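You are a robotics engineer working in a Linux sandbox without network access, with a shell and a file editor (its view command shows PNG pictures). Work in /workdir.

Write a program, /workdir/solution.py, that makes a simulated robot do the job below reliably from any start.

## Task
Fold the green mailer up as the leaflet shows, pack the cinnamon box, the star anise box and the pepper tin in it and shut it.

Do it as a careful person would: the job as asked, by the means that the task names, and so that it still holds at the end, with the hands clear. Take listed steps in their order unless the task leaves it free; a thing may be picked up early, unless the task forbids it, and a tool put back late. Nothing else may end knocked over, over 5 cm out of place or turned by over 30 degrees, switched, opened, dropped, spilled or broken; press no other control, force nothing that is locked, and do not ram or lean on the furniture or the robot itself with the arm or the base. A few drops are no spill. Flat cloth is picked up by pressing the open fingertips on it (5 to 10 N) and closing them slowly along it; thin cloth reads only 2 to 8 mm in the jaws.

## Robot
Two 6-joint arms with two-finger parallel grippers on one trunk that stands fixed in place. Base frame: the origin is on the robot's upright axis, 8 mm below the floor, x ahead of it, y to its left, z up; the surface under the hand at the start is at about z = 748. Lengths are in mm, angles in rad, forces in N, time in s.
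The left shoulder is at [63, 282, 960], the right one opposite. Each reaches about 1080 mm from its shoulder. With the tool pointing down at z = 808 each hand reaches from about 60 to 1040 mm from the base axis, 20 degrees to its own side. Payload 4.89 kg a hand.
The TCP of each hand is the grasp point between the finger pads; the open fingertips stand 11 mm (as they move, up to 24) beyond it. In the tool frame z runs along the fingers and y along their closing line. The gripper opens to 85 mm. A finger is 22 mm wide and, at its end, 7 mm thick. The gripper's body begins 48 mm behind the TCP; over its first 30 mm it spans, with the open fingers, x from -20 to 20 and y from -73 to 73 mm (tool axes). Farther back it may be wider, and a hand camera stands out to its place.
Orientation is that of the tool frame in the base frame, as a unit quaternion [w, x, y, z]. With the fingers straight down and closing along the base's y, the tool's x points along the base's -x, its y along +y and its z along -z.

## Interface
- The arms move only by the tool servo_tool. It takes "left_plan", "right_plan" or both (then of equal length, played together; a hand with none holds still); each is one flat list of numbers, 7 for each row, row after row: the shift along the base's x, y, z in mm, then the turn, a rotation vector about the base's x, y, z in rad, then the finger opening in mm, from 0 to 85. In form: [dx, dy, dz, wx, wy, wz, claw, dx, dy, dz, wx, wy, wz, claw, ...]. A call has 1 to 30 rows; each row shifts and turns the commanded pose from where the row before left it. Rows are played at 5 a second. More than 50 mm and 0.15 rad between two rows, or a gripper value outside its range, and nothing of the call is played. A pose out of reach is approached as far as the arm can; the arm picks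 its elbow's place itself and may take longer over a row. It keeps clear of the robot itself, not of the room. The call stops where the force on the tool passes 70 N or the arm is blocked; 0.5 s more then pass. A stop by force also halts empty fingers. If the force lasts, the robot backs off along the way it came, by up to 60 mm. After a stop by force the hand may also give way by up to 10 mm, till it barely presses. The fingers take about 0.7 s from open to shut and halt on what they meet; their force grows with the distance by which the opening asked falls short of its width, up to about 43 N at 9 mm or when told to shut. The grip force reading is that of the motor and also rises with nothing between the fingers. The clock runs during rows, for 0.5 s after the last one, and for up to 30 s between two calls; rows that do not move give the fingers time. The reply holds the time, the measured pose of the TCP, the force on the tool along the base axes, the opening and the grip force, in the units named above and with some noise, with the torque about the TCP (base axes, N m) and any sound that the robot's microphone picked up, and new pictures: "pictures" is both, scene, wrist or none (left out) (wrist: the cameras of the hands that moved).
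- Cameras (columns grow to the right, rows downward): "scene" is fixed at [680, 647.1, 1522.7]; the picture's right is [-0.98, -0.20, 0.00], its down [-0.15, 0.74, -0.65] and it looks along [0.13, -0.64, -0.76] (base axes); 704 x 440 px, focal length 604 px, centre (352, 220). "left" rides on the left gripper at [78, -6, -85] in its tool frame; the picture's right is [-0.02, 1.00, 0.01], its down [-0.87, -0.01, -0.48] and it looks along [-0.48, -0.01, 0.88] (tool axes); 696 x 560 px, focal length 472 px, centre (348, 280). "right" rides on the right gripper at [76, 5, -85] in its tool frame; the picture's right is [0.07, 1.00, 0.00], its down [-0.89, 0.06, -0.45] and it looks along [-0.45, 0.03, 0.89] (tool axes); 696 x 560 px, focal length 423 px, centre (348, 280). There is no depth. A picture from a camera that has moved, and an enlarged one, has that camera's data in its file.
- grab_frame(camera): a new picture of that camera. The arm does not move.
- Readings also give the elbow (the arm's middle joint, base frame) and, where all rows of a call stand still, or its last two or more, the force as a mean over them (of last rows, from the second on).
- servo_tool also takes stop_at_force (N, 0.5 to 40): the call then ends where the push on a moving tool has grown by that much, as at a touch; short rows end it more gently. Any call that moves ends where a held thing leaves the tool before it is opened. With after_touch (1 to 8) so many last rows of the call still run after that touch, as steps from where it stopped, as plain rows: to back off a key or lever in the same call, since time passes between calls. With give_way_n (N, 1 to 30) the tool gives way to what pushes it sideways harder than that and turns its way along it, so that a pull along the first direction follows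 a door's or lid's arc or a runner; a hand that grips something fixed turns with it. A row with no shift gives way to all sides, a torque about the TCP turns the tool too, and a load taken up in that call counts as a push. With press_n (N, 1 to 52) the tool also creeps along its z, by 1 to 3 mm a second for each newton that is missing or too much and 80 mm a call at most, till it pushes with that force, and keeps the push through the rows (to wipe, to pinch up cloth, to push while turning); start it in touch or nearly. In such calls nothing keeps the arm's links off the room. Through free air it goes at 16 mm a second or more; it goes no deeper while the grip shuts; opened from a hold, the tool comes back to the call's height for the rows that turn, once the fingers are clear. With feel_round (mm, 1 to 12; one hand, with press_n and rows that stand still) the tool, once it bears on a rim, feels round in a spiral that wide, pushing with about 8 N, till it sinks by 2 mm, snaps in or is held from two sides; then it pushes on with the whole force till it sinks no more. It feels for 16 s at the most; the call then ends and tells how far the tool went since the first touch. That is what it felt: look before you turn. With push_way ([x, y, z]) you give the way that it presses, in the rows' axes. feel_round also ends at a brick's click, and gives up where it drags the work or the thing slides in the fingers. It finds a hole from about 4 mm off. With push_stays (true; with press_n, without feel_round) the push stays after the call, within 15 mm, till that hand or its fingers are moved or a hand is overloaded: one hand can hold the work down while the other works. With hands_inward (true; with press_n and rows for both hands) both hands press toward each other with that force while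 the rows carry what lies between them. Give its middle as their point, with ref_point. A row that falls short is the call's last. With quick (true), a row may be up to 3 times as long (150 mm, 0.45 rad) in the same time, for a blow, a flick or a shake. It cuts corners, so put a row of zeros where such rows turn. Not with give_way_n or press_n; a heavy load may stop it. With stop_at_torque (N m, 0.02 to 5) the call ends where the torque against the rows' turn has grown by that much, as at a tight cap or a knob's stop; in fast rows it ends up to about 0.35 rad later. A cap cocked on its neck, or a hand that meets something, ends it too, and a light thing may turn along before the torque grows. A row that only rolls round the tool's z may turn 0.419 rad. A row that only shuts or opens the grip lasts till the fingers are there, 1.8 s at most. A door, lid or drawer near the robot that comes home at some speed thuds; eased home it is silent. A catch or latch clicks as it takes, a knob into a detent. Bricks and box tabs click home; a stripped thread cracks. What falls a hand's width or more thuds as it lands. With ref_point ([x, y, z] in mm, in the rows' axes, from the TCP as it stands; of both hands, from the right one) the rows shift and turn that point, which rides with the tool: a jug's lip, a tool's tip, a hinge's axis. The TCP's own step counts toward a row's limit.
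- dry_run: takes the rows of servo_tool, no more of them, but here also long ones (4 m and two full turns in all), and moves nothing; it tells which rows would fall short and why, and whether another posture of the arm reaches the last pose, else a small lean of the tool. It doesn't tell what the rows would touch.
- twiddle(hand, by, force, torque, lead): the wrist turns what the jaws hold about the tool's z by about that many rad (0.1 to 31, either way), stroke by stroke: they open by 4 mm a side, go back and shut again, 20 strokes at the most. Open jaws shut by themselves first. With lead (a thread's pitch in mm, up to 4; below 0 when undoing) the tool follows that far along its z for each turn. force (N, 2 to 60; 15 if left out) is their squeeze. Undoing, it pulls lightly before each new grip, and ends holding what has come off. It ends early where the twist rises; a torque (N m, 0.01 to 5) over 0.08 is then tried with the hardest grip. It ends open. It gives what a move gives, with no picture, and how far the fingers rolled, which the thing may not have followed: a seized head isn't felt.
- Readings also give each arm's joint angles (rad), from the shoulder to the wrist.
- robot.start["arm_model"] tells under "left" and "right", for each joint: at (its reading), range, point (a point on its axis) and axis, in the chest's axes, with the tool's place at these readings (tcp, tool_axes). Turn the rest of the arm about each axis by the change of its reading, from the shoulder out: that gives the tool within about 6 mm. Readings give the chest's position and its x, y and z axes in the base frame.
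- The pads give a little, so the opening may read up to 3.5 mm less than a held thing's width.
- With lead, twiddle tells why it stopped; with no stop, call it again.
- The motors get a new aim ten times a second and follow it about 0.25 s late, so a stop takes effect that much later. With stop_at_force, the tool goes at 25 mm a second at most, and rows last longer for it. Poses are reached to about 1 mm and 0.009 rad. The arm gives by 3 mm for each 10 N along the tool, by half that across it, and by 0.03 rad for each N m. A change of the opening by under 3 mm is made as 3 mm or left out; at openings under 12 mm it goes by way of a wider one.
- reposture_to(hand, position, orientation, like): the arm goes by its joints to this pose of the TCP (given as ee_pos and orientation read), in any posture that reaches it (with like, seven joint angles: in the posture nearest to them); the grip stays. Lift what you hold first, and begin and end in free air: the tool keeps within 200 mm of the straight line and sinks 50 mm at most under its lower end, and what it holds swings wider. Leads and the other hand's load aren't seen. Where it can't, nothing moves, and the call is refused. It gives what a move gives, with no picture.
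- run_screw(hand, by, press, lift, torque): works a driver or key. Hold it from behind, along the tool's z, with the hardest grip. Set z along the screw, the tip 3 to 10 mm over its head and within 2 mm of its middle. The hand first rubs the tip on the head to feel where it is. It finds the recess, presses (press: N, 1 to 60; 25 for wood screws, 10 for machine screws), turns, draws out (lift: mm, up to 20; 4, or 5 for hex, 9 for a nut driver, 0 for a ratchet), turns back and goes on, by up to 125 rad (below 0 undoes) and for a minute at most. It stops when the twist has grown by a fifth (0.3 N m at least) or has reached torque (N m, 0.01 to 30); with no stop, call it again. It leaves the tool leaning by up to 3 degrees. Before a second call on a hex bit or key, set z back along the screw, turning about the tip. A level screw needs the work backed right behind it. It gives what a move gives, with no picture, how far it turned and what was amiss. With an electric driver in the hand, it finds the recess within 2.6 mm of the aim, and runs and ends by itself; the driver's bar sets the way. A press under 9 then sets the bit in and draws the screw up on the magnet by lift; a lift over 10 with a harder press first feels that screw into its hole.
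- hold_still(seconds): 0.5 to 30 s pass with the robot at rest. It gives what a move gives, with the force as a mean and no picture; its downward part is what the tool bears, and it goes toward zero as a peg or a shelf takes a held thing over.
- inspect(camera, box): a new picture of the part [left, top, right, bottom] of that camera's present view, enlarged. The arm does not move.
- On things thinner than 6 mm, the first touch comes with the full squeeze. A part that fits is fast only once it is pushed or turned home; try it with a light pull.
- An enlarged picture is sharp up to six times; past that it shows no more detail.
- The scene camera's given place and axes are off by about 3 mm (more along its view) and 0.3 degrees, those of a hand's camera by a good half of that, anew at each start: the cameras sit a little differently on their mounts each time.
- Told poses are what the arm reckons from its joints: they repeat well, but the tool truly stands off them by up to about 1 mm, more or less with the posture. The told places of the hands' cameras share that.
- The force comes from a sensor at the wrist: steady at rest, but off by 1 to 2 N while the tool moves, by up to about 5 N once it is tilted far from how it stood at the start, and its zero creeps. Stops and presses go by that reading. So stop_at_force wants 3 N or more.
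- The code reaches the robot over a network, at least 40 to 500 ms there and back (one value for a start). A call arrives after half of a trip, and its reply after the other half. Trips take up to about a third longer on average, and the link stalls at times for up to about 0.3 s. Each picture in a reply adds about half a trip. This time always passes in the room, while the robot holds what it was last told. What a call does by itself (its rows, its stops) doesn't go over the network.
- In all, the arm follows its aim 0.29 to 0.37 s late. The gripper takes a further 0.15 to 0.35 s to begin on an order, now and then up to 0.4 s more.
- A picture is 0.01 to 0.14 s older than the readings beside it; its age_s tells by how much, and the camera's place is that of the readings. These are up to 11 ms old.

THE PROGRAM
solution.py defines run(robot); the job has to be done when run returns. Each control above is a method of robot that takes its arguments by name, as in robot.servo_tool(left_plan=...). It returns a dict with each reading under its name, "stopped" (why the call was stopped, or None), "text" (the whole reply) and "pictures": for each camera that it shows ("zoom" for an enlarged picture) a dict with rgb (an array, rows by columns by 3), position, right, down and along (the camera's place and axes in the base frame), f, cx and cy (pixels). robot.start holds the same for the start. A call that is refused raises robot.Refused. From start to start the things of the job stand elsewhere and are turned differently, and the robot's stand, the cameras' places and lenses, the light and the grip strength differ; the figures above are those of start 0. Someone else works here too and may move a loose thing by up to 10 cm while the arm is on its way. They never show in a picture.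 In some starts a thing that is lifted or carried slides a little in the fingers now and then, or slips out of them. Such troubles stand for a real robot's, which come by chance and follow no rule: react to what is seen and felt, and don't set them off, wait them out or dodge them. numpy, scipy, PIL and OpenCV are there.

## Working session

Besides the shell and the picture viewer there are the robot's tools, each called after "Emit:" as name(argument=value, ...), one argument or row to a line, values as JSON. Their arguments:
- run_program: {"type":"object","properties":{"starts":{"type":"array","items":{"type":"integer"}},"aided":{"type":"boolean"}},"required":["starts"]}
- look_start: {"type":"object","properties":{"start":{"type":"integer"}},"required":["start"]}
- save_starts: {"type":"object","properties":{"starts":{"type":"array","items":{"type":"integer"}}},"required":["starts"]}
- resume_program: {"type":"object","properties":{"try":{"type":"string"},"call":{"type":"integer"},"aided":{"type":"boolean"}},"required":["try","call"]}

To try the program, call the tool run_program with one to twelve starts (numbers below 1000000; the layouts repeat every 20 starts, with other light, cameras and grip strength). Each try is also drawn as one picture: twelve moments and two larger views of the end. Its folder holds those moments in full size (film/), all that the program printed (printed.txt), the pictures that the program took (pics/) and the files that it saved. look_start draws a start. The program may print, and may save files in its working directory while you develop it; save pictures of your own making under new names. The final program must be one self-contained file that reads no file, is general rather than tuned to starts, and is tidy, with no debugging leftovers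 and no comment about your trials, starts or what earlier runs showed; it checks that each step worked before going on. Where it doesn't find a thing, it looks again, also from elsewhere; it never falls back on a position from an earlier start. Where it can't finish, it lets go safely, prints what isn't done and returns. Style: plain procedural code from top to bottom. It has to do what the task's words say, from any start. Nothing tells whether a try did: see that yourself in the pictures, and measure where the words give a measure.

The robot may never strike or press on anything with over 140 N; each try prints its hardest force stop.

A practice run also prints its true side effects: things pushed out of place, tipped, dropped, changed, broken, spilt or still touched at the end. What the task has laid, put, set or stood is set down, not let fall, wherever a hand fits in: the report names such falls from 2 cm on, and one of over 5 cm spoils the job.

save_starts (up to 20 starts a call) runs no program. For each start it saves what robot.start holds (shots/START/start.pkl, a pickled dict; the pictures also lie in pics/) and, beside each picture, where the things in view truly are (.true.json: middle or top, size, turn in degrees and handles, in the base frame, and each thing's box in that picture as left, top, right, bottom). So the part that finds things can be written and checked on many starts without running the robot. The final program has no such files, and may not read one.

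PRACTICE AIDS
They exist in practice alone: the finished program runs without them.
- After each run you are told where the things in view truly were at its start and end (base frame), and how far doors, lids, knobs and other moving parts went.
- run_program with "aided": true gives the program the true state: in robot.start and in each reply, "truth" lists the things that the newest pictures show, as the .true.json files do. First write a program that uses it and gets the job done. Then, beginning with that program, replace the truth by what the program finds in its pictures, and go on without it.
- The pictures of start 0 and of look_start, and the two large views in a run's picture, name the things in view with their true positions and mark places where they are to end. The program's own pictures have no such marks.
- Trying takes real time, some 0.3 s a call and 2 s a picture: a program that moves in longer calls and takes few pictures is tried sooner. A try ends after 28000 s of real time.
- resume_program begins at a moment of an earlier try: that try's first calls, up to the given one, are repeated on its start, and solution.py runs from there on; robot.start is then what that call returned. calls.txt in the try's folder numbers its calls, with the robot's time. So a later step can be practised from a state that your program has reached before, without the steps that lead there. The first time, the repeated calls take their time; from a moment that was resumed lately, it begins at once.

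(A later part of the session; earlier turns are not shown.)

```bash
cd /workdir && cat src/f_fold.py src/g_run.py
```

```text
# ---------------------------------------------------------------- folding

def prise_front_wall(attempt):
    a, b, H = sizes()
    holder, finger = tool(-1, 40, 0, 0), tool(1, 0, 0, -90)
    slide_to_site()
    move({-1: at([15, 10, 70], holder), 1: at([25, -b - H - 17, 70], finger)})
    press({-1: (20, 10, holder, 0)}, 50)
    prise(1, np.array([25, -b, 1.5]), -Y, H, finger, 32 + 3 * attempt, 60)


def at_front_wall(y, z, opening=0):
    return at([35, y - box['b'], z], tool(1, 15, 0, 0), opening)


def scoop_front_wall():
    """Gets a finger under the half raised front wall, stands the wall up and pinches it."""
    H = box['H']
    move({1: at_front_wall(15 - H, H + 30, 60)})
    move({1: [at_front_wall(y, z, 60) for y, z in ((20 - H, 12), (35 - H, 14), (0, H - 27))]}, step=10)
    move({1: at_front_wall(0, H - 27)}, wait=4)


def release_front_wall():
    """Follows the front wall as it springs back, so that it doesn't push the mailer away."""
    H = box['H']
    move({1: [at_front_wall(-opening / 2, H - 27, opening) for opening in (12, 24, 36, 48, 60)]}, step=6, wait=1)
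    move({1: at_front_wall(-30, H + 30, 60)}, step=20)


def crease_back_wall(attempt):
    """Holds the back wall down and swings the base up by the front wall, so that the lid comes off the table."""
    a, b, H = sizes()
    holder = tool(-1, 40, 5, 0)

    def swung(angles):
        return [at_front_wall(2 * b * (1 - c), H - 27 + 2 * b * n) for c, n in map(cs, angles)]

    move({-1: at([-45, b + H - 18, 25], holder)})
    press({-1: (-45, b + H - 18, holder, 0)}, 40)
    scoop_front_wall()
    move({1: swung(range(10, 61, 10))}, step=10)
    call('hold_still', seconds=4 + 5 * attempt)
    move({1: swung([50, 40, 32])}, step=10)
    move({-1: shifted(-1, 30 * Z)}, step=10)
    move({-1: [at([-70, b + H - 18, 140], holder), at([-110, 0, 160], holder)]})
    move({1: swung([20, 10, 0])}, step=15)
    release_front_wall()


def under_wing(s, angle, aside=0):
    """The pose in which a finger pushes the lid, and with it the back wall, by a wing."""
    a, b, H = sizes()
    return behind(np.array([s * (a + H - 43 + aside), b, 1.5]), Y, Z, angle, H + 62, tool(s, 50, 0, -90))


def raise_lid(attempt):
    holder = tool(-1, 30, -5, -90)
    move({-1: at([-60, 0, 110], holder), 1: [at([box['a'] + 80, 0, 110], tool(1, 50, 0, -90)), under_wing(1, 15, 40)]})
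    press({-1: (-55, 0, holder, 0)}, 35)
    move({1: [under_wing(1, angle) for angle in range(15, 91, 15)]}, step=12)
    call('hold_still', seconds=5)
    move({1: [under_wing(1, angle) for angle in (75, 60, 40)] + [under_wing(1, 40, 50)]}, step=20)


def make_room(attempt):
    """With the lid up, a mailer that lies too near the robot for the hands can go nearer to the leaflet."""
    if not attempt:
        site['x'] += outward()
    if off_site():
        holder = tool(-1, 40, 0, 0)
        move({-1: at([-box['a'] - 30, 0, 100], holder)})
        press({-1: (-box['a'] - 30, 0, holder, 0)}, 30)
        scoop_front_wall()
        rise([-1], 60)
        box.update(site)
        move({1: at_front_wall(0, box['H'] - 26)}, step=8)
        release_front_wall()


def hold_left_side():
    a, b, H = sizes()
    holder = tool(-1, 30, 0, 0)
    move({-1: at([-a - H - 25, 0, 100], holder, 66)})
    press({-1: (-a - H - 25, 0, holder, 66)}, 45)


def stand_back_wall(attempt):
    """Card springs back by almost half, so the wall is bent far over and held there."""
    a, b, H = sizes()

    def over(angles):
        return [behind(np.array([-20, b, 1.5]), Y, Z, angle, H - 10, tool(1, 25, 0, -90)) for angle in angles]

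    hold_left_side()
    move({1: [at([a + 80, 0, 110], tool(1, 50, 0, -90)), under_wing(1, 32, 45), under_wing(1, 32)]})
    move({1: [under_wing(1, angle) for angle in range(40, 116, 15)] + over([125, 138, 148, 156])}, step=12, wait=2)
    call('hold_still', seconds=15 + 5 * attempt)
    move({1: over([145, 130, 115]) + [under_wing(1, 100), under_wing(1, 85), under_wing(1, 80, 50)]}, step=20)


def stand_front_wall(attempt):
    a, b, H = sizes()

    def before(angle, radius=H - 14):
        return behind(np.array([-35, -b, 1.5]), -Y, Z, angle, radius, tool(1, 20, -15, -90))

    hold_left_side()
    move({1: [before(50, H + 60), before(25, H + 20)]})
    move({1: [before(35, H - 4)] + [before(angle) for angle in range(45, 151, 15)]}, step=7, wait=2)
    call('hold_still', seconds=15 + 5 * attempt)
    move({1: [before(angle) for angle in range(150, 74, -15)] + [before(70, H + 30)]}, step=12)


def hold_front_wall(s, middle=False):
    """Pinches the front wall upright, brings the mailer back to its site and presses it on the table."""
    a, b, H = sizes()
    axes, x, z = (tool(s, 20, 0, 0), 0, H - 25) if middle else (tool(s, 42, 0, 0), s * (a - 56), H - 15)
    move({s: [at([x, y - b, height], axes, 30 if middle else 50) for y, height in ((-30, H + 40), (-2, H + 20), (-2, z))]},
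         step=30, wait=1)
    move({s: at([x, -b, z], axes)}, wait=4)
    if reading(s, 'gripper_width') < 1.5:
        raise RuntimeError('the front wall is not between the fingers')
    if off_site():
        box.update(site)
        move({s: at([x, -b, z + 1], axes)}, step=6)
    move({s: at([x, -b, z - (6 if middle else 9)], axes)}, step=2, wait=1)


def let_go(s):
    move({s: shifted(s, 8 * Z)}, step=4)
    move({s: opened(s, 30)}, wait=3)
    move({s: [shifted(s, 30 * Z), shifted(s, [0, -30, 35])]}, step=20)


def fold_ear(attempt, s, end):
    """Sweeps an ear of the back wall (end 1) or the front wall (end -1) round, flat against its wall."""
    a, b, H = sizes()

    def sweep(angle, radius=b - 20, height=0):
        if end > 0:
            axes = tool(s, np.interp(angle, [80, 140], [60, 15]), np.interp(angle, [30, 90], [0, -27]), -90)
            height += np.interp(angle, [50, 110, 160], [11, 24, 7])
        else:
            axes = tool(s, 15, np.interp(angle, [100, 150], [0, 8]), -90)
            height += 15
        hinge = np.array([s * (a - 3.6), end * b, height + extent(axes, -Z)])
        return behind(hinge, s * X, -end * Y, angle, radius, axes)

    move({s: [sweep(10 * end, b + 45, 60), sweep(-15, b + 40, 10), sweep(-50, b + 25), sweep(-52)]})
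    move({s: [sweep(angle) for angle in (*range(-30, 151, 20), 165, 179 + 5 * end)]}, step=8, wait=5 + 10 * attempt)
    move({s: [sweep(angle) for angle in (150, 125, 100, 75)] + [sweep(70, height=H + 10)]}, step=15)


def fold_ears(attempt, s):
    hold_front_wall(-s)
    for end, ear in ((1, 'back ear'), (-1, 'front ear')):
        if box[f'{SIDES[s]} {ear}'] < 80 or end < 0:
            fold_ear(attempt, s, end)
    let_go(-s)


def prise_side(attempt, s):
    a, b, H = sizes()
    finger = tool(s, 0, 0, 0)
    hold_front_wall(-s)
    move({s: at([s * (a + 2 * H + 22), -25, H + 10], finger)})
    prise(s, np.array([s * (a + H + 7.3), -25, 1.5]), s * X, H - 2.1, finger, 22 + 2 * attempt, 58)
    let_go(-s)


def raise_side(attempt, s):
    """Pinches the inner wall and swings the outer wall up by it."""
    a, b, H = sizes()

    def on_inner(wall, angle, radius, opening):
        """The fingers round the inner wall, which points at an angle while the outer wall stands at another."""
        tips = s * a * X + 1.5 * Z + H * toward(s, wall) + 7.3 * toward(s, wall + 8) + radius * toward(s, angle)
        return at(np.maximum(tips, [-np.inf, 0, 19]), tool(s, min(90 - angle, 45), -10, -90), opening)

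    angle = np.clip(box[f'{SIDES[s]} inner wall'], 20, 70)
    hold_front_wall(-s)
    move({s: [on_inner(0, 60, H + 70, 30), on_inner(0, angle, H + 25, 30)]})
    move({s: [on_inner(0, angle, H - 16, 30), on_inner(0, 45, H - 24, 30)]}, step=6)
    move({s: on_inner(0, 45, H - 24, 0)}, wait=4)
    move({s: [on_inner(wall, 45 + 0.75 * wall, H - 24, 0) for wall in range(10, 81, 10)]}, step=8, wait=10)
    move({s: [on_inner(wall, wall + 27, H - 24, 0) for wall in (70, 60, 50, 42)]}, step=12)
    move({s: opened(s, 30)}, wait=3)
    move({s: on_inner(42, 69, H + 25, 30)}, step=20)
    let_go(-s)


def roll_side(attempt, s):
    """Stands a side wall up, rolls its inner wall over the ears and squeezes it till its tab clicks home."""
    a, b, H = sizes()
    out, upright = s * X, tool(s, 0, -16, -90)

    def inner(wall, angle, radius, opening):
        """A finger behind the inner wall, which points at an angle while the outer wall stands at another."""
        axes, way = upright, toward(s, angle + 90)
        inward = -axes[:, 1] * np.sign(axes[:, 1] @ out)
        tips = a * out + 1.5 * Z + H * toward(s, wall) + 7.3 * toward(s, min(0.4 * wall + 0.6 * angle, 180))
        tips += radius * toward(s, angle) - inward * opening / 2
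        tips -= way * (1.5 + max(0, 6.5 * inward @ way, (12.5 * inward - 7 * axes[:, 2]) @ way))
        tips[2] = max(tips[2], 2 + extent(axes, -Z))
        return at(tips, axes, opening)

    def outer(angle, radius):
        return behind(a * out + 1.5 * Z, out, Z, angle, radius, tool(s, np.clip(90 - angle, 0, 40), -16, -90))

    def at_rim(x, z, opening=0):
        return at([s * (a + x), 0, H + z], upright, opening)

    hold_front_wall(-s)
    move({s: [at([s * (a + 80), 0, 110], tool(s, 50, 0, -90)), under_wing(s, 58, 45), under_wing(s, 58)]})
    move({s: [under_wing(s, angle) for angle in (70, 82, 92)]}, step=12, wait=3)
    move({s: [under_wing(s, 80), under_wing(s, 78, 45)]}, step=12)
    move({s: [outer(35, 2 * H + 30), outer(18, 2 * H), outer(22, H + 15)]}, step=25)
    move({s: [outer(angle, H) for angle in (30, 45, 60, 75)] + [outer(90, H + 8)]}, step=8, wait=1)
    move({s: [at_rim(2.5, 15), at_rim(-6.5, 9), at_rim(-8.5, 2.5), at_rim(-7.5, -6)]}, step=4, wait=5)
    move({s: [at_rim(-7, 5), at_rim(10, 16), at_rim(48, 18), inner(40, 105, 24, 60)]}, step=12, wait=2)
    move({s: [inner(*place, 60) for place in ((48, 125, 24), (70, 152, 26), (90, 175, 30), (90, 200, 34))]},
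         step=7, wait=1)
    move({s: [inner(90, angle, 34, 34 * cs(angle - 180)[0] + 10.3 + play)
              for angle, play in ((205, 10), (210, 3), (220, 1), (230, 1))]}, step=4)
    clicks = link['clicks']
    move({s: [inner(90, 240, 35, 28.5), at_rim(-11.5, -38, 26), at_rim(-10.5, 12 - H, 24)]}, step=5)
    for opening in (19, 14, 10.5, 5):
        if link['clicks'] == clicks:
            move({s: at_rim(1.5 - max(opening, 10.3) / 2, 12 - H, opening)}, wait=7)
    move({s: opened(s, 30)}, wait=4)
    rise([s], H + 25)
    move({s: at_rim(-4, 10)}, step=5, wait=2)
    move({s: at_rim(-4, -4)}, step=2, wait=3)
    rise([s], H + 25)
    let_go(-s)
    box.update({'front wall': 90, 'back wall': 90}, **on_side(s, wall_top=90, inner_wall=90, back_ear=90, front_ear=90))


def fold_wing(attempt, s):
    """Sweeps a wing round with one finger, then squeezes it against the lid."""
    a, b, H = sizes()
    axes = tool(s, 65, 0, 0)
    front_finger = FINGERTIPS[FINGERTIPS[:, 1] * axes[1, 1] < 0]

    def sweep(angle, radius=H - 22):
        c, n = cs(angle)
        way = -c * Y - n * s * X
        tips = np.array([s * (a - 11), b + (H - 4) / 2, H + 54]) + radius * (c * s * X - n * Y)
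        return at(tips - way * (1.5 + max((front_finger @ (way @ axes)).max(), 11 * abs(axes[:, 0] @ way))), axes, H - 4)

    def squeeze(x, y, opening):
        return at([s * (a - x), b - y, H + 54], axes, opening)

    hold_front_wall(-s, middle=True)
    move({s: [sweep(0, H + 23), sweep(-25, H + 23), sweep(-30)]})
    move({s: [sweep(angle) for angle in (-10, 15, 40, 65, 90, 110)] + [squeeze(36, 12, 36)]}, step=7)
    move({s: [squeeze(40, 5, 18), squeeze(40, 2, 0)]}, step=3, wait=2 + 5 * attempt)
    move({s: [squeeze(36, 12, 36), sweep(100), sweep(60), sweep(30, H + 23)]}, step=9)
    let_go(-s)


def flap_frame(opening, fold):
    """The tuck flap's hinge and axes (Z along it, Y outward) with the lid open and the flap folded so far."""
    a, b, H = sizes()
    c, n = cs(opening)
    return np.array([0, b - (2 * b - 3.5) * c, H + 1.5 + (2 * b - 3.5) * n]), rot(X, 90 - opening + fold)


def fold_flap(attempt):
    """Pinches the tuck flap and folds it while the lid leans back, which keeps the wrist off the table."""
    a, b, H = sizes()
    pinch = tool(1, 45, 0, 0)

    def holding_flap(opening, fold, jaws=0, away=0):
        hinge, axes = flap_frame(opening, fold)
        return at(hinge + axes @ ([a - 52, 0, H - 34] - away * pinch[:, 2]), axes @ pinch, jaws)

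    hold_front_wall(-1)
    move({1: [at([a + 90, 0, H + 2 * b + 60], pinch, 50), holding_flap(90, 0, 50, 70), holding_flap(90, 0, 50)]},
         step=25, wait=1)
    move({1: holding_flap(90, 0)}, wait=4)
    move({1: [holding_flap(90 + 0.4 * fold, fold) for fold in range(20, 101, 20)]}, step=8, wait=3)
    call('hold_still', seconds=8)
    move({1: [holding_flap(110, 65), holding_flap(85, 55)]}, step=10, wait=1)
    move({1: holding_flap(85, 55, 40)}, wait=3)
    move({1: holding_flap(85, 55, 40, 60)}, step=15)
    let_go(-1)


def shut_lid(attempt):
    """One hand backs the mailer; the other straddles lid and flap, tucks the flap in and presses the lid home."""
    a, b, H = sizes()
    upright, backing = tool(1, 0, 0, 0), tool(-1, 45, 22, -45)

    def on_flap(opening, fold, radius):
        hinge, axes = flap_frame(opening, fold)
        return hinge + axes @ [0, 1.5, radius]

    def leading(opening, fold, radius=30):
        return at(on_flap(opening, fold, radius) + 29 * Y, upright, 58)

    def straddling(opening, fold, radius):
        front, rear = on_flap(opening, fold, radius), on_flap(opening, 0, -36)
        _, run, climb = rear - front
        return at((front + rear) / 2, tool(1, 0, -np.degrees(np.arctan2(climb, run)), 0), np.hypot(run, climb))

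    y = b + 1.5 + extent(backing, -Y)
    move({1: [at([a + 40, 40, 2 * H + 2 * b + 25], upright, 58), leading(90, 10, 50), leading(92, 40)],
          -1: at([-a - 90, y + 25, H], backing)})
    move({1: [leading(92, 60, 28), leading(80, 75), leading(68, 82), leading(50, 85)]}, step=6)
    move({-1: [at([5, y + 25, H - 15], backing), at([5, y - 3.5, H - 15], backing)]}, step=20)
    for place in ((44, 100, H - 26), (38, 118, H - 24), (31, 122, H - 24), (23, 114, H - 29)):
        move({1: straddling(*place)}, step=5, wait=2)
    for opening in (19, 12, 6, 0, -4):
        move({1: at(on_flap(opening, 0, -36) - 21 * Y, upright, 42)}, step=4, wait=3)
    call('hold_still', seconds=3)
    move({1: shifted(1, 60 * Z), -1: shifted(-1, 25 * Y)}, step=8)
    move({1: shifted(1, [80, 0, 40]), -1: shifted(-1, [-60, 0, 100])})


# ---------------------------------------------------------------- the job

def prepare(attempt):
    """Finds everything and clears the spices out of the way."""
    pictures = survey()
    look()
    for name in LOOKS:
        if not find_spice(name, pictures):
            seek(name)
    known = np.vstack([face for thing in (box, *spices.values()) for face in thing['faces'](thing)])
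    choose_site(known)
    for name in sorted(LOOKS, key=lambda name: -abs(spices[name]['y'])):
        put_aside(name, known, pictures)


def steps():
    """Each step's title, the hinge angles that it is to leave, its action and that action's arguments."""
    return [
        ('find the mailer and the spices', {}, prepare),
        ('lift the front wall', {'front wall': 30}, prise_front_wall),
        ('crease the back wall', {'back wall': 28, 'front wall': 47}, crease_back_wall),
        ('raise the lid', {'back wall': 48}, raise_lid),
        ('make room for the hands', {}, make_room),
        ('stand the back wall up', {'back wall': 90, 'left back ear': -25, 'right back ear': -25}, stand_back_wall),
        ('stand the front wall up', {'front wall': 83, 'left front ear': -15, 'right front ear': -15}, stand_front_wall),
        *[(f'fold the {SIDES[s]} ears in', {'back wall': 70, **on_side(s, back_ear=90, front_ear=84)}, fold_ears, s)
          for s in (1, -1)],
        *[step for s in (-1, 1) for step in (
            (f'lift the {SIDES[s]} side', on_side(s, inner_wall=25), prise_side, s),
            (f'raise the {SIDES[s]} side', on_side(s, outer_wall=44, inner_wall=24), raise_side, s),
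            (f'roll and lock the {SIDES[s]} side', on_side(s, outer_wall=90), roll_side, s))],
        *[(f'pack the {name}', {}, pack, name) for name in (ANISE, TIN, CINNAMON)],
        ('fold the right wing', on_side(1, lid_wing=95), fold_wing, 1),
        ('fold the tuck flap', {'tuck flap': 52}, fold_flap),
        ('fold the left wing', on_side(-1, lid_wing=95), fold_wing, -1),
        ('shut the lid', {'lid': 90, 'tuck flap': 90}, shut_lid)]


def achieve(title, angles, action, *arguments):
    """Tries a step till the mailer looks as it should."""
    for attempt in range(3):
        try:
            action(attempt, *arguments)
            finished = True
        except (RuntimeError, link['robot'].Refused) as trouble:
            print(f'Trouble in trying to {title}: {trouble}')
            withdraw()
            finished = False
        box.update(angles)
        look(*angles)
        if finished and all(box[hinge] > angle - 14 for hinge, angle in angles.items() if angle > 0):
            return
    raise RuntimeError(f'the tries to {title} failed')


def run(robot):
    link.update(robot=robot, reply=robot.start, clicks=0)
    aim.update({s: measured(s) for s in SIDES})
    remaining = steps()
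    try:
        while remaining:
            achieve(*remaining[0])
            remaining.pop(0)
    except (RuntimeError, robot.Refused) as trouble:
        print(f'Stopped, since {trouble}. Not done:', ', '.join(step[0] for step in remaining))
        withdraw()
```

```bash
cd /workdir && cat src/c_vision.py src/d_place.py src/e_spices.py
```

```text
# ---------------------------------------------------------------- seeing

def pictures_of(reply):
    """The reply's pictures, with colour measures that are taken relative to the table's colour."""
    result = []
    for camera, picture in reply['pictures'].items():
        log = np.log(cv2.GaussianBlur(picture['rgb'].astype(np.float32), (0, 0), 0.7) + 6)
        tint, bright = log[..., 1:2] - log[..., ::2], log.mean(2)
        plain = (bright > 4.1) & (abs(tint - [-0.06, 0.12]) < [0.2, 0.3]).all(2)
        if not plain.any():
            continue
        green, yellow = np.moveaxis(tint - np.median(tint[plain], 0), 2, 0)
        bright = bright - np.median(bright[plain])
        card = (green > 0.17) & (yellow > -0.05)
        hidden = (bright < -0.8) & (abs(green) < 0.17)
        votes = np.where(card, 1, np.where(hidden, 0, -1)).astype(np.float32)
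        cuts = cv2.morphologyEx(np.clip(green, 0, 0.3), cv2.MORPH_BLACKHAT, np.ones((9, 9)))
        result.append(dict(
            picture, camera=camera, cuts=3 * cv2.GaussianBlur(cuts, (0, 0), 1.5), hidden=hidden.astype(np.float32),
            bright=np.clip(bright, -0.5, 1) - 2 * np.clip(green - 0.15, 0, 0.3),
            axes=np.column_stack([picture['right'], picture['down'], picture['along']]),
            green=np.clip(green, 0, 0.4), red=np.clip(-green, 0, 0.7) * (yellow < 0.1 - 1.2 * green),
            yellow=np.clip(yellow, 0, 0.7) * (green < 0.04) * (yellow > -1.5 * green - 0.1),
            votes=cv2.resize(votes, None, fx=0.25, fy=0.25, interpolation=cv2.INTER_AREA)))
    return result


def camera_of(picture):
    """The camera's place and axes, corrected by its mounting error."""
    error = np.array([box.get((picture['camera'], k), 0.0) for k in range(6)])
    return picture['position'] + picture['axes'] @ error[:3], picture['axes'] @ rot(error[3:], 1)


def project(picture, points):
    position, axes = camera_of(picture)
    seen = (points - position) @ axes
    return picture['f'] * seen[..., :2] / np.maximum(seen[..., 2:], 20) + [picture['cx'] - 0.5, picture['cy'] - 0.5]


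def on_plane(picture, pixels, z):
    position, axes = camera_of(picture)
    rays = np.c_[(pixels + 0.5 - [picture['cx'], picture['cy']]) / picture['f'], np.ones(len(pixels))] @ axes.T
    return position + rays * ((z - position[2]) / np.minimum(rays[:, 2:], -0.01))


def sample(image, pixels, outside=0.0):
    return cv2.remap(image, pixels.astype(np.float32), None, cv2.INTER_LINEAR, borderValue=outside)


def silhouette(outlines, shape):
    mask = np.zeros(shape, np.uint8)
    for outline in outlines:
        cv2.fillPoly(mask, [np.int32(np.round(outline * 16))], 1, shift=4)
    return mask


def agreement(mailer, pictures):
    """Green pixels less other pixels under the mailer's silhouette."""
    faces = mailer_faces(mailer)
    corners, ends = np.vstack(faces), np.cumsum([len(face) for face in faces])[:-1]
    return sum((silhouette(np.split((project(p, corners) - 1.5) / 4, ends), p['votes'].shape) * p['votes']).sum()
               for p in pictures)


def cut_edges(mailer, pictures):
    """How much of the panels' outlines lies on the thin brown lines that cut card shows."""
    score = 0
    for picture in pictures:
        outlines = [np.int32(np.round(project(picture, face) * 16)) for face in mailer_faces(mailer)]
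        drawn = cv2.polylines(np.zeros(picture['cuts'].shape, np.uint8), outlines, True, 1, shift=4)
        score += picture['cuts'][drawn > 0].sum()
    return score


def match(mailer, pictures, steps):
    """Roughly fits the named numbers of the mailer, in ever smaller steps, to the green areas."""
    best = agreement(mailer, pictures)
    for scale in (1, 0.5, 0.25, 0.1):
        before = None
        while best != before:
            before = best
            for name, step in steps.items():
                for sign in (1, -1):
                    trial = {**mailer, name: mailer[name] + sign * scale * step}
                    score = agreement(trial, pictures)
                    if score > best + 2:
                        best, mailer = score, trial
    return mailer


def find_edges(thing, picture, search):
    """Seeks colour edges across the thing's silhouette. Gives, for points of the silhouette, their
    make-up from the corners, their offset, the normal, the distance to the edge and if one is there."""
    faces = thing['faces'](thing)
    corners, first, outlines, blends, offsets, normals = np.vstack(faces), 0, [], [], [], []
    for face in faces:
        offset = unit(np.cross(face, np.roll(face, -1, 0)).sum(0)) * thing['thickness'] / 2
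        offset *= np.sign(offset @ (picture['position'] - face[0]))
        outline = project(picture, face + offset)
        outlines.append(outline)
        sense = np.sign(cv2.contourArea(np.float32(outline), True))
        for i, step in enumerate(np.roll(outline, -1, 0) - outline):
            count = min(int(np.linalg.norm(step) / 6 + 0.7), 60)
            for share in (np.arange(count) + 0.5) / max(count, 1):
                blend = np.zeros(len(corners))
                blend[[first + i, first + (i + 1) % len(face)]] = 1 - share, share
                blends.append(blend)
                offsets.append(offset)
                normals.append(sense * unit([step[1], -step[0]]))
        first += len(face)
    blends, offsets = np.reshape(blends, (-1, len(corners))), np.reshape(offsets, (-1, 3))
    normals = np.reshape(normals, (-1, 2))
    if not len(normals):
        return blends, offsets, normals, np.zeros(0), np.zeros(0, bool)
    reach_out = np.arange(-search - 2, search + 2.1, 0.5)
    lines = project(picture, blends @ corners + offsets)[:, None] + reach_out[:, None] * normals[:, None]
    covered = sample(silhouette(outlines, picture['hidden'].shape), lines[:, reach_out >= 3]).any(1)
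    keep = ~covered & (sample(picture['hidden'], lines[:, [0, -1]], 1.0).max(1) < 0.5)
    profiles = sample(picture[thing['colour']], lines)[keep]
    fall = np.maximum(profiles[:, :-4] - profiles[:, 4:], 0)
    middles = reach_out[2:-2]
    peak = middles[(fall * (1 - 0.3 * abs(middles) / search)).argmax(1)]
    near = fall * (abs(middles - peak[:, None]) <= 2) + 1e-9
    return blends[keep], offsets[keep], normals[keep], near @ middles / near.sum(1), fall.max(1) > 0.07


def fit(thing, pictures, spreads, searches=(12, 8, 5, 4, 4)):
    """Fits the named numbers of a thing, each known beforehand to within its spread, to the edges
    in the pictures. Gives the share of the visible silhouette that lies on an edge."""
    names, spread = list(spreads), np.array(list(spreads.values()), float)
    gone, share = np.zeros(len(names)), 0
    for search in searches:
        edges = [find_edges(thing, picture, search) for picture in pictures]

        def positions():
            corners = np.vstack(thing['faces'](thing))
            return np.concatenate([(project(picture, blends @ corners + offsets) * normals).sum(1)
                                   for picture, (blends, offsets, normals, _, _) in zip(pictures, edges)])

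        if sum(edge[4].sum() for edge in edges) < 10:
            return 0
        miss, found = (np.concatenate([edge[k] for edge in edges]) for k in (3, 4))
        present, slopes = positions(), []
        for name, step in zip(names, spread / 100):
            thing[name] += step
            slopes.append((positions() - present) * 100)
            thing[name] -= step
        slopes = np.array(slopes)
        weighted = slopes * found / (1 + (3 * miss / search) ** 2) ** 2 / 4
        change = np.linalg.solve(weighted @ slopes.T + np.eye(len(names)), weighted @ miss - gone)
        gone += change
        for name, step in zip(names, change * spread):
            thing[name] += step
        share = np.mean(found & (abs(miss - change @ slopes) < 2.5))
    return share


def find_blank(pictures):
    """Finds the flat blank wherever it lies and however it is turned."""
    guesses = [match({**box, 'x': x, 'y': 0, 'yaw': yaw}, pictures, {'x': 50, 'y': 50, 'yaw': 15})
               for x in (430, 680) for yaw in range(-180, 180, 45)]
    box.update(max(guesses, key=lambda guess: agreement(guess, pictures)))
    box.update(match(box, pictures, {'x': 10, 'y': 10, 'yaw': 4, 'a': 6, 'b': 3, 'H': 3}))
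    return fit(box, pictures, {'x': 30, 'y': 30, 'z': 10, 'yaw': 10, 'a': 8, 'b': 5, 'H': 5}, (20, 14, 10, 7, 5, 4))


def recognise(pictures, doubtful):
    """Fits the mailer anew, near its last place or wherever it has been pushed; gives how well it fits."""
    guesses = [dict(box), dict(match(box, pictures, {'x': 40, 'y': 40, 'yaw': 12}))]
    for guess in guesses:
        fit(guess, pictures, {'x': 15, 'y': 15, 'yaw': 8}, (12, 6))
        for name in doubtful:
            trials = [{**guess, name: angle} for angle in np.arange(-40, box[name] + 14, 4)]
            guess.update(max(trials, key=lambda trial: agreement(trial, pictures) + cut_edges(trial, pictures)
                             - abs(trial[name] - box[name]) / 2))
    spreads = {'x': 15, 'y': 15, 'yaw': 8, **{name: 4 if name in doubtful else 2 for name in HINGES}}
    shares = [fit(guess, pictures, spreads) for guess in guesses]
    if max(shares) > 0.5:
        box.update(guesses[np.argmax(shares)])
    return max(shares)


def carton_guesses(name, picture):
    colour, length, width = LOOKS[name]
    for level in (0.4, 0.2):
        mask = cv2.morphologyEx(np.uint8(picture[colour] > level), cv2.MORPH_OPEN, np.ones((3, 3)))
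        mask = cv2.morphologyEx(mask, cv2.MORPH_CLOSE, np.ones((7, 7)))
        for contour in cv2.findContours(mask, cv2.RETR_EXTERNAL, cv2.CHAIN_APPROX_SIMPLE)[0]:
            outline = np.float32(on_plane(picture, contour[:, 0], box['z'] + 12)[:, :2])
            (x, y), sides, yaw = cv2.minAreaRect(outline)
            if 0.5 < cv2.contourArea(outline) / (length * width) < 2.5 and max(sides) < length + 40:
                yield x, y, yaw
                yield x, y, yaw + 90


def tin_guesses(picture):
    """Places of discs that are brighter than what lies round them on all sides."""
    grid = np.stack(np.meshgrid(np.arange(100, 1150, 2), np.arange(-650, 650, 2), box['z'] + 18), -1)[:, :, 0]
    flat = sample(picture['bright'], project(picture, grid))
    disc = cv2.morphologyEx(flat, cv2.MORPH_CLOSE, np.ones((3, 3)))
    ways = np.transpose(cs(np.arange(0, 360, 22.5)))
    rims = [np.roll(disc, np.int32(np.round(8 * way)), (0, 1)) - np.roll(flat, np.int32(np.round(14 * way)), (0, 1))
            for way in ways]
    score = cv2.GaussianBlur(np.sort(rims, 0)[1], (0, 0), 1)
    for _ in range(2):
        row, column = np.unravel_index(score.argmax(), score.shape)
        if score[row, column] > 0.09:
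            yield grid[row, column, 0], grid[row, column, 1], 0
        cv2.circle(score, (int(column), int(row)), 15, 0, -1)


def find_spice(name, pictures):
    """Finds a spice on the table and notes it in spices; tells whether it was found."""
    colour, length, width = LOOKS[name]
    spreads = {'x': 15, 'y': 15, 'width': 3, 'height': 1}
    if name != TIN:
        spreads.update(yaw=15, length=4)
    best = 0.55
    for picture in pictures:
        for x, y, yaw in tin_guesses(picture) if name == TIN else carton_guesses(name, picture):
            if not (100 < x < 1150 and abs(y) < 650):
                continue
            spice = dict(x=x, y=y, z=box['z'], yaw=yaw, length=length, width=width, height=18, thickness=0,
                         colour=colour, faces=tin_faces if name == TIN else carton_faces)
            score = fit(spice, pictures, spreads, (10, 7, 5, 4))
            score -= 3 * ((spice['length'] / length - 1) ** 2 + (spice['width'] / width - 1) ** 2)
            if score > best:
                best, spices[name] = score, spice
    return best > 0.55


# ---------------------------------------------------------------- finding and placing the blank

def survey():
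    """Measures the blank, and the cameras' mounting errors, from several sides. Gives the pictures."""
    box.update(dict.fromkeys(HINGES, 0.0), x=600, y=0, z=742, yaw=-90, a=88, b=53, H=57,
               thickness=3, colour='green', faces=mailer_faces)
    errors = {(side, k): spread for side in SIDES.values() for k, spread in enumerate([2, 2, 3, 0.2, 0.2, 0.2])}
    box.update(dict.fromkeys(errors, 0.0))
    pictures = pictures_of(link['reply'])
    for elsewhere in (480, 650, 560, 420):
        middle = to_base(35 * Y, box) if find_blank(pictures) > 0.4 else np.array([elsewhere, 0, 742])
        middle = np.clip(middle, [430, -120, 725], [760, 120, 760])
        move({s: viewing(s, middle - s * 200 * Y, 460) for s in SIDES}, wait=2)
        pictures = snapshots(SIDES)
        box.update(z=742, a=88, b=53, H=57)
        if find_blank(pictures) < 0.6:
            continue
        for camera in (-20, 40):
            move({s: viewing(s, middle - s * 20 * Y, 420, camera, 8, -camera / 3) for s in SIDES}, wait=2)
            pictures += snapshots(SIDES)
        if fit(box, pictures, {'x': 30, 'y': 30, 'z': 10, 'yaw': 10, 'a': 8, 'b': 5, 'H': 5, **errors}) < 0.7:
            continue
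        box['z'] += feel_card()
        fit(box, pictures, {'x': 30, 'y': 30, 'yaw': 10, 'a': 8, 'b': 5, 'H': 5, **errors})
        return pictures
    raise RuntimeError('the mailer was not found')


def feel_card():
    """Touches the flat card with both hands; gives how much higher it lies than was thought."""
    square = rot(Z, -90 - box['yaw'])
    move({s: [at(square @ [85 * s, 0, z] + 5 * Y, square @ tool(s, 12, 0, -90)) for z in (170, 25)] for s in SIDES},
         wait=1)
    heights = []
    for s in SIDES:
        if move({s: shifted(s, -35 * Z)}, step=2, stop_at_force=6):
            raise RuntimeError('the card was not felt')
        heights.append(fingertips(s)[2] - extent(aim[s][1], -Z) - 3)
    rise(SIDES, 120)
    return np.mean(heights)


def look(*doubtful, sides=tuple(SIDES)):
    """Finds anew where the mailer stands and how its hinges stand, above all the doubtful ones."""
    rise(sides, box['H'] + 25)
    pictures = []
    for out, back, distance in ((12, 2, 390), (5, 8, 490), (20, 15, 450)):
        middle = to_base([0, 10, 40], box)
        move({s: viewing(s, middle - s * 40 * Y, distance, -45, out, back) for s in sides}, wait=2)
        pictures = snapshots(sides) + pictures
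        if recognise(pictures, doubtful) > 0.5:
            return
    raise RuntimeError('the mailer was not recognised')


def table_margin(points, known):
    """How far points lie behind any front edge that the table, which bears the known points, can have."""
    normals = np.array(cs(np.arange(-24, 25, 6)))
    return (np.asarray(points)[..., :2] @ normals - (known[:, :2] @ normals).min(0)).min(-1)


def choose_site(known):
    """The blank is to lie square to the robot, on the table and no nearer to the leaflet than it is."""
    a, b, H = sizes()
    farthest = np.vstack(mailer_faces(box))[:, 0].max() - (3 * b + 2 * H - 9.5)
    site.update(x=min(farthest, 700), y=np.clip(to_base(35 * Y, box)[1], -20, 20), z=box['z'], yaw=-90)
    borne = to_base([[a, -b, 0], [-a, -b, 0], [-a - H - 25, -30, 0]], site)
    site['x'] += max(0, 5 - table_margin(borne, known).min())


def off_site():
    return abs(wrap(site['yaw'] - box['yaw'])) > 4 or np.hypot(site['x'] - box['x'], site['y'] - box['y']) > 12


def course(turn):
    """The blank's places on its way to the site; it reaches no farther back than at the two ends."""
    ways_back = np.array(cs(np.array([-24, 0, 24])))

    def reach(place):
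        return (np.vstack(mailer_faces(place))[:, :2] @ ways_back).max(0)

    limit, places = np.maximum(reach(box), reach({**box, **site})), []
    for x, y, angle in np.linspace([box['x'], box['y'], 0], [site['x'], site['y'], turn], 2 + int(abs(turn) / 5))[1:]:
        places.append({**box, 'x': x, 'y': y, 'yaw': box['yaw'] + angle})
        places[-1]['x'] -= max(0, *(reach(places[-1]) - limit))
    return places


def slide_to_site():
    """Slides and turns the flat blank with a hand in each notch between ear and wing. Where it starts
    with its lid toward the robot, the hands change notches half way."""
    a, b, H = sizes()

    def in_notch(s, out, z, place=box):
        tips = {side: [side * facing * (a + 21 + out), b + H + 11 + out / 4, z] for side in SIDES}
        lean = sum(side * np.clip((845 - stretch(side, to_base(tips[side], place))) / 3.2, -30, 0) for side in SIDES)
        axes = tool(facing, lean, 0, -90 * facing)
        return at(tips[s] + extent(axes, -Z) * Z, axes, 0, place)

    for _ in range(8):
        if not off_site():
            return
        turn = wrap(site['yaw'] - box['yaw'])
        facing = 1 if abs(turn) < 97 else -1
        stations = [place for place in course(turn) if facing > 0 or abs(wrap(place['yaw'] + 90)) > 82]
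        move({s: [in_notch(s, 12, 60), in_notch(s, 12, 12)] for s in SIDES}, wait=2)
        low = {s: 12.8 + extent(aim[s][1], -Z) - fingertips(s)[2] for s in SIDES}
        move({s: [in_notch(s, 12, low[s]), in_notch(s, 0, low[s])] for s in SIDES}, step=3)
        move({s: [in_notch(s, 0, low[s], place) for place in stations] for s in SIDES}, step=10, stop_at_force=20)
        between = measured(facing)[0] - measured(-facing)[0]
        box['yaw'] = np.degrees(np.arctan2(between[1], between[0]))
        box['x'], box['y'], _ = measured(-facing)[0] + between / 2 - frame(box)[1][:, 1] * (b + H + 11)
        move({s: shifted(s, [6 * s * facing, 0, 2]) for s in SIDES})
        look()
    raise RuntimeError('the mailer would not slide into place')


# ---------------------------------------------------------------- handling the spices

def hand_for(place):
    return 1 if place[1] < box['y'] else -1


def go_over(s, pose):
    """Takes an empty hand to a pose by a way that lies above the open lid."""
    top = box['z'] + 2 * box['H'] + 2 * box['b'] + 45
    move({s: [(np.maximum(p[0], [-np.inf, -np.inf, top]), p[1], p[2]) for p in (aim[s], pose)] + [pose]}, wait=2)


def stand_by(s):
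    pose = viewing(s, np.array([np.clip(box['x'], 480, 650), box['y'] - s * 320, box['z']]), 420, back=10)
    if np.linalg.norm(pose[0] - aim[s][0]) > 30:
        go_over(s, pose)


def seek(name):
    """Looks for a spice where it was last, then all over the table."""
    places = [frame(spices[name])[0]] if name in spices else []
    places += [np.array([np.clip(box['x'] + x, 400, 800), y, box['z']])
               for y in (-380, -150, 380, 150) for x in (0, 200)]
    for place in places:
        s = hand_for(place)
        stand_by(-s)
        go_over(s, viewing(s, np.clip(place, [330, -450, 0], [860, 450, np.inf]), 430))
        if find_spice(name, snapshots([s])):
            return
    raise RuntimeError(f'the {name} was not found')


def packing_grip(name):
    """Where, in a spice's frame, the fingertips go, and how the tool leans to keep clear of the lid."""
    if name == CINNAMON:
        return np.array([15 - spices[name]['length'] / 2, 0, 8]), rot(Z, -90) @ tool(1, 0, -5, -90)
    return 9 * Z, rot(Z, -90) @ tool(1, 0, -22, -90)


def easy_grip(name):
    """A grip in the middle that brings the wrist neither too near to the shoulder nor too far from it."""
    def strain(lean):
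        wrist = to_base(265 * np.array([cs(lean)[1], 0, 0]), spices[name])
        distance = stretch(hand_for(wrist), wrist)
        return max(265 - distance, distance - 800, 0) + abs(lean + 5) / 2

    return 9 * Z, rot(Z, -90) @ tool(1, 0, min(range(-20, 21, 5), key=strain), -90)


def holding(s, name):
    return reading(s, 'gripper_width') > aim[s][2] + 1.2 and abs(reading(s, 'gripper_width') - spices[name]['width']) < 6


def pick(name, grip):
    """Picks a spice up from the table; gives the side of the hand that holds it, and the grip."""
    for _ in range(6):
        place = frame(spices[name])[0]
        s = hand_for(place)
        stand_by(-s)
        go_over(s, viewing(s, place, 280))
        if not find_spice(name, snapshots([s])):
            seek(name)
            continue
        spice = spices[name]
        if np.linalg.norm(frame(spice)[0] - place) > 40:
            continue
        spice['yaw'] = 0 if name == TIN else wrap(spice['yaw'] - s * 45, 180) + s * 45
        tips, lean = grip(name)
        position, axes, width = at(tips, lean, spice['width'], spice)
        move({s: [(position + z * Z, axes, width + 26) for z in (110, 25)]}, wait=2)
        if find_spice(name, snapshots([s])) and np.linalg.norm(frame(spices[name])[0] - frame(spice)[0]) > 6:
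            continue
        spices[name] = spice
        if move({s: (position, axes, width + 26)}, step=5, stop_at_force=6):
            move({s: opened(s, width - 4)}, wait=4)
            if holding(s, name) and move({s: shifted(s, 36 * Z)}, step=12, carrying=True) and holding(s, name):
                spice['width'] = measured(s)[2]
                return s, tips, lean
        move({s: opened(s, width + 26)}, wait=2)
    raise RuntimeError(f'the {name} could not be picked up')


def carry(s, name, way, step=30):
    """Carries a spice; where it slips out, notes the place and gives False."""
    kept = move({s: way}, step=step, wait=2, carrying=True) and holding(s, name)
    if not kept:
        spices[name]['x'], spices[name]['y'], _ = measured(s)[0]
    return kept


def clearance(points):
    """How far points lie outside the way of the blank to its site and the room that folding needs."""
    a, b, H = sizes()
    x, y, _ = from_base(points, site).T
    beside = np.maximum(abs(x) - (a + 2 * H + 90), y - 125 - outward())
    swept = np.vstack([face for place in course(wrap(site['yaw'] - box['yaw'])) for face in mailer_faces(place)])
    hull = cv2.convexHull(np.float32(np.vstack([swept] + mailer_faces(box))[:, :2]))
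    outside = [-cv2.pointPolygonTest(hull, (float(p[0]), float(p[1])), True) - 15 for p in points]
    return np.min([beside, abs(x) - (a + H + 90), outside], 0)


def outward():
    """How far a mailer that lies too near the robot is pushed away once its lid is up."""
    return np.clip(460 - site['x'], 0, 85)


def free_place(name, known, pictures):
    """The handiest bare place on the table that is out of the way."""
    here = frame(spices[name])[0]
    places = np.array([[site['x'] + x, site['y'] - hand_for(here) * y, box['z']]
                       for x in range(-80, 281, 20) for y in range(260, 441, 15)])
    cost = np.linalg.norm(places - here, axis=1) / 20 + np.maximum(abs(places[:, 1]) - 370, 0) / 3
    cost += 3 * np.maximum(spices[name]['width'] / 2 + 20 - clearance(places), 0)
    cost += np.maximum(45 - table_margin(places, known), 0) + 3 * np.maximum(abs(places[:, 0] - 655) - 195, 0)
    for other in spices.keys() - {name}:
        cost += 3 * np.maximum(105 - np.linalg.norm(places - frame(spices[other])[0], axis=1), 0)
    patches = places[:, None] + [(x, y, 0) for x in range(-60, 61, 3) for y in range(-45, 46, 3)]
    foreign = np.linalg.norm(patches - here, axis=2) > spices[name]['length'] / 2 + 25
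    roughness = []
    for picture in pictures:
        image = cv2.GaussianBlur(np.log(picture['rgb'].astype(np.float32) + 6), (0, 0), 1)
        edges = np.float32(cv2.morphologyEx(image, cv2.MORPH_GRADIENT, np.ones((5, 5))).max(2) > 0.12)
        roughness.append((sample(np.maximum(edges, picture['hidden']), project(picture, patches), 1.0) * foreign).mean(1))
    return places[np.argmin(cost + np.minimum(600 * np.min(roughness, 0), 60))]


def put_aside(name, known, pictures):
    """Moves a spice that lies in the way to a free place."""
    for _ in range(5):
        spice = spices[name]
        if spice['x'] > 435 and clearance(np.vstack(spice['faces'](spice))).min() > 0:
            return
        x, y, z = free_place(name, known, pictures)
        s, tips, axes = pick(name, easy_grip)
        goal = {**spices[name], 'x': x, 'y': y, 'yaw': 0}
        if carry(s, name, [at(tips + z * Z, axes, aim[s][2], goal) for z in (36, 15)]):
            move({s: shifted(s, -18 * Z)}, step=2, stop_at_force=4)
            spices[name] = goal
        move({s: opened(s, goal['width'] + 26)}, wait=2)
        seek(name)
    raise RuntimeError(f'the {name} could not be put aside')


def berth(name):
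    """Where in the mailer a spice is to lie: anise and pepper at the back of the two ends, clear of
    the lid's wings, and the cinnamon between them."""
    a, b, H = sizes()
    anise, tin, cinnamon = (spices[other]['width'] for other in (ANISE, TIN, CINNAMON))
    spare = 2 * a - anise - tin - cinnamon - 43
    right, left = a - 19.5 - 0.3 * spare - anise, 14 + 0.35 * spare + tin - a
    if name == CINNAMON:
        return np.array([(left + right) / 2, 4, 3])
    if name == TIN:
        return np.array([left - tin / 2, b - 7 - tin / 2, 3])
    return np.array([right + anise / 2, b - 7 - spices[name]['length'] / 2, 3])


def lies_in_berth(s, name):
    """Looks into the mailer from above; tells whether the spice lies where it should."""
    for distance in (340, 400):
        move({s: viewing(s, frame(box)[0], distance)}, wait=2)
        if find_spice(name, snapshots([s])):
            x, y, _ = from_base(frame(spices[name])[0], box) - berth(name)
            return abs(x) < 7 and abs(y) < 12
    return False


def pack(attempt, name):
    """Lays a spice in the mailer. Near an end the hand leans away from the wall."""
    a, b, H = sizes()
    end = {ANISE: 1, TIN: -1, CINNAMON: 0}[name]
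    for _ in range(4):
        s, tips, axes = pick(name, packing_grip)
        width, opening = spices[name]['width'], aim[s][2]
        tips, axes = rot(Z, 90) @ tips, rot(Z, 90) @ axes
        tilt, half = rot(Y, -end * 22), end * width / 2 * X

        def above(x, y, z):
            return at(berth(name) - half + tilt @ (tips + half) + [end * (3.5 - x), y, z], tilt @ axes, opening)

        x, y, _ = fingertips(s)
        x = s * max(s * x, a + 170)
        if carry(s, name, [at([x, y, 45], axes, opening), at([x, 0, 45], axes, opening),
                           at([s * (a + 110), -15, H + 35], axes, opening),
                           above(15, -20, H + 30), above(15, 0, H + 10)]) and carry(s, name, above(0, 0, 22), step=10):
            move({s: above(0, 0, -2)}, step=2, stop_at_force=4)
            move({s: opened(s, width + 3)}, wait=2)
            move({s: opened(s, width + 9)}, wait=2)
            move({s: shifted(s, -70 * (tilt @ axes)[:, 2])}, step=8)
            if not lies_in_berth(s, name):
                print('not in berth', name)
            return
        look()
    raise RuntimeError(f'the {name} kept slipping out')
```

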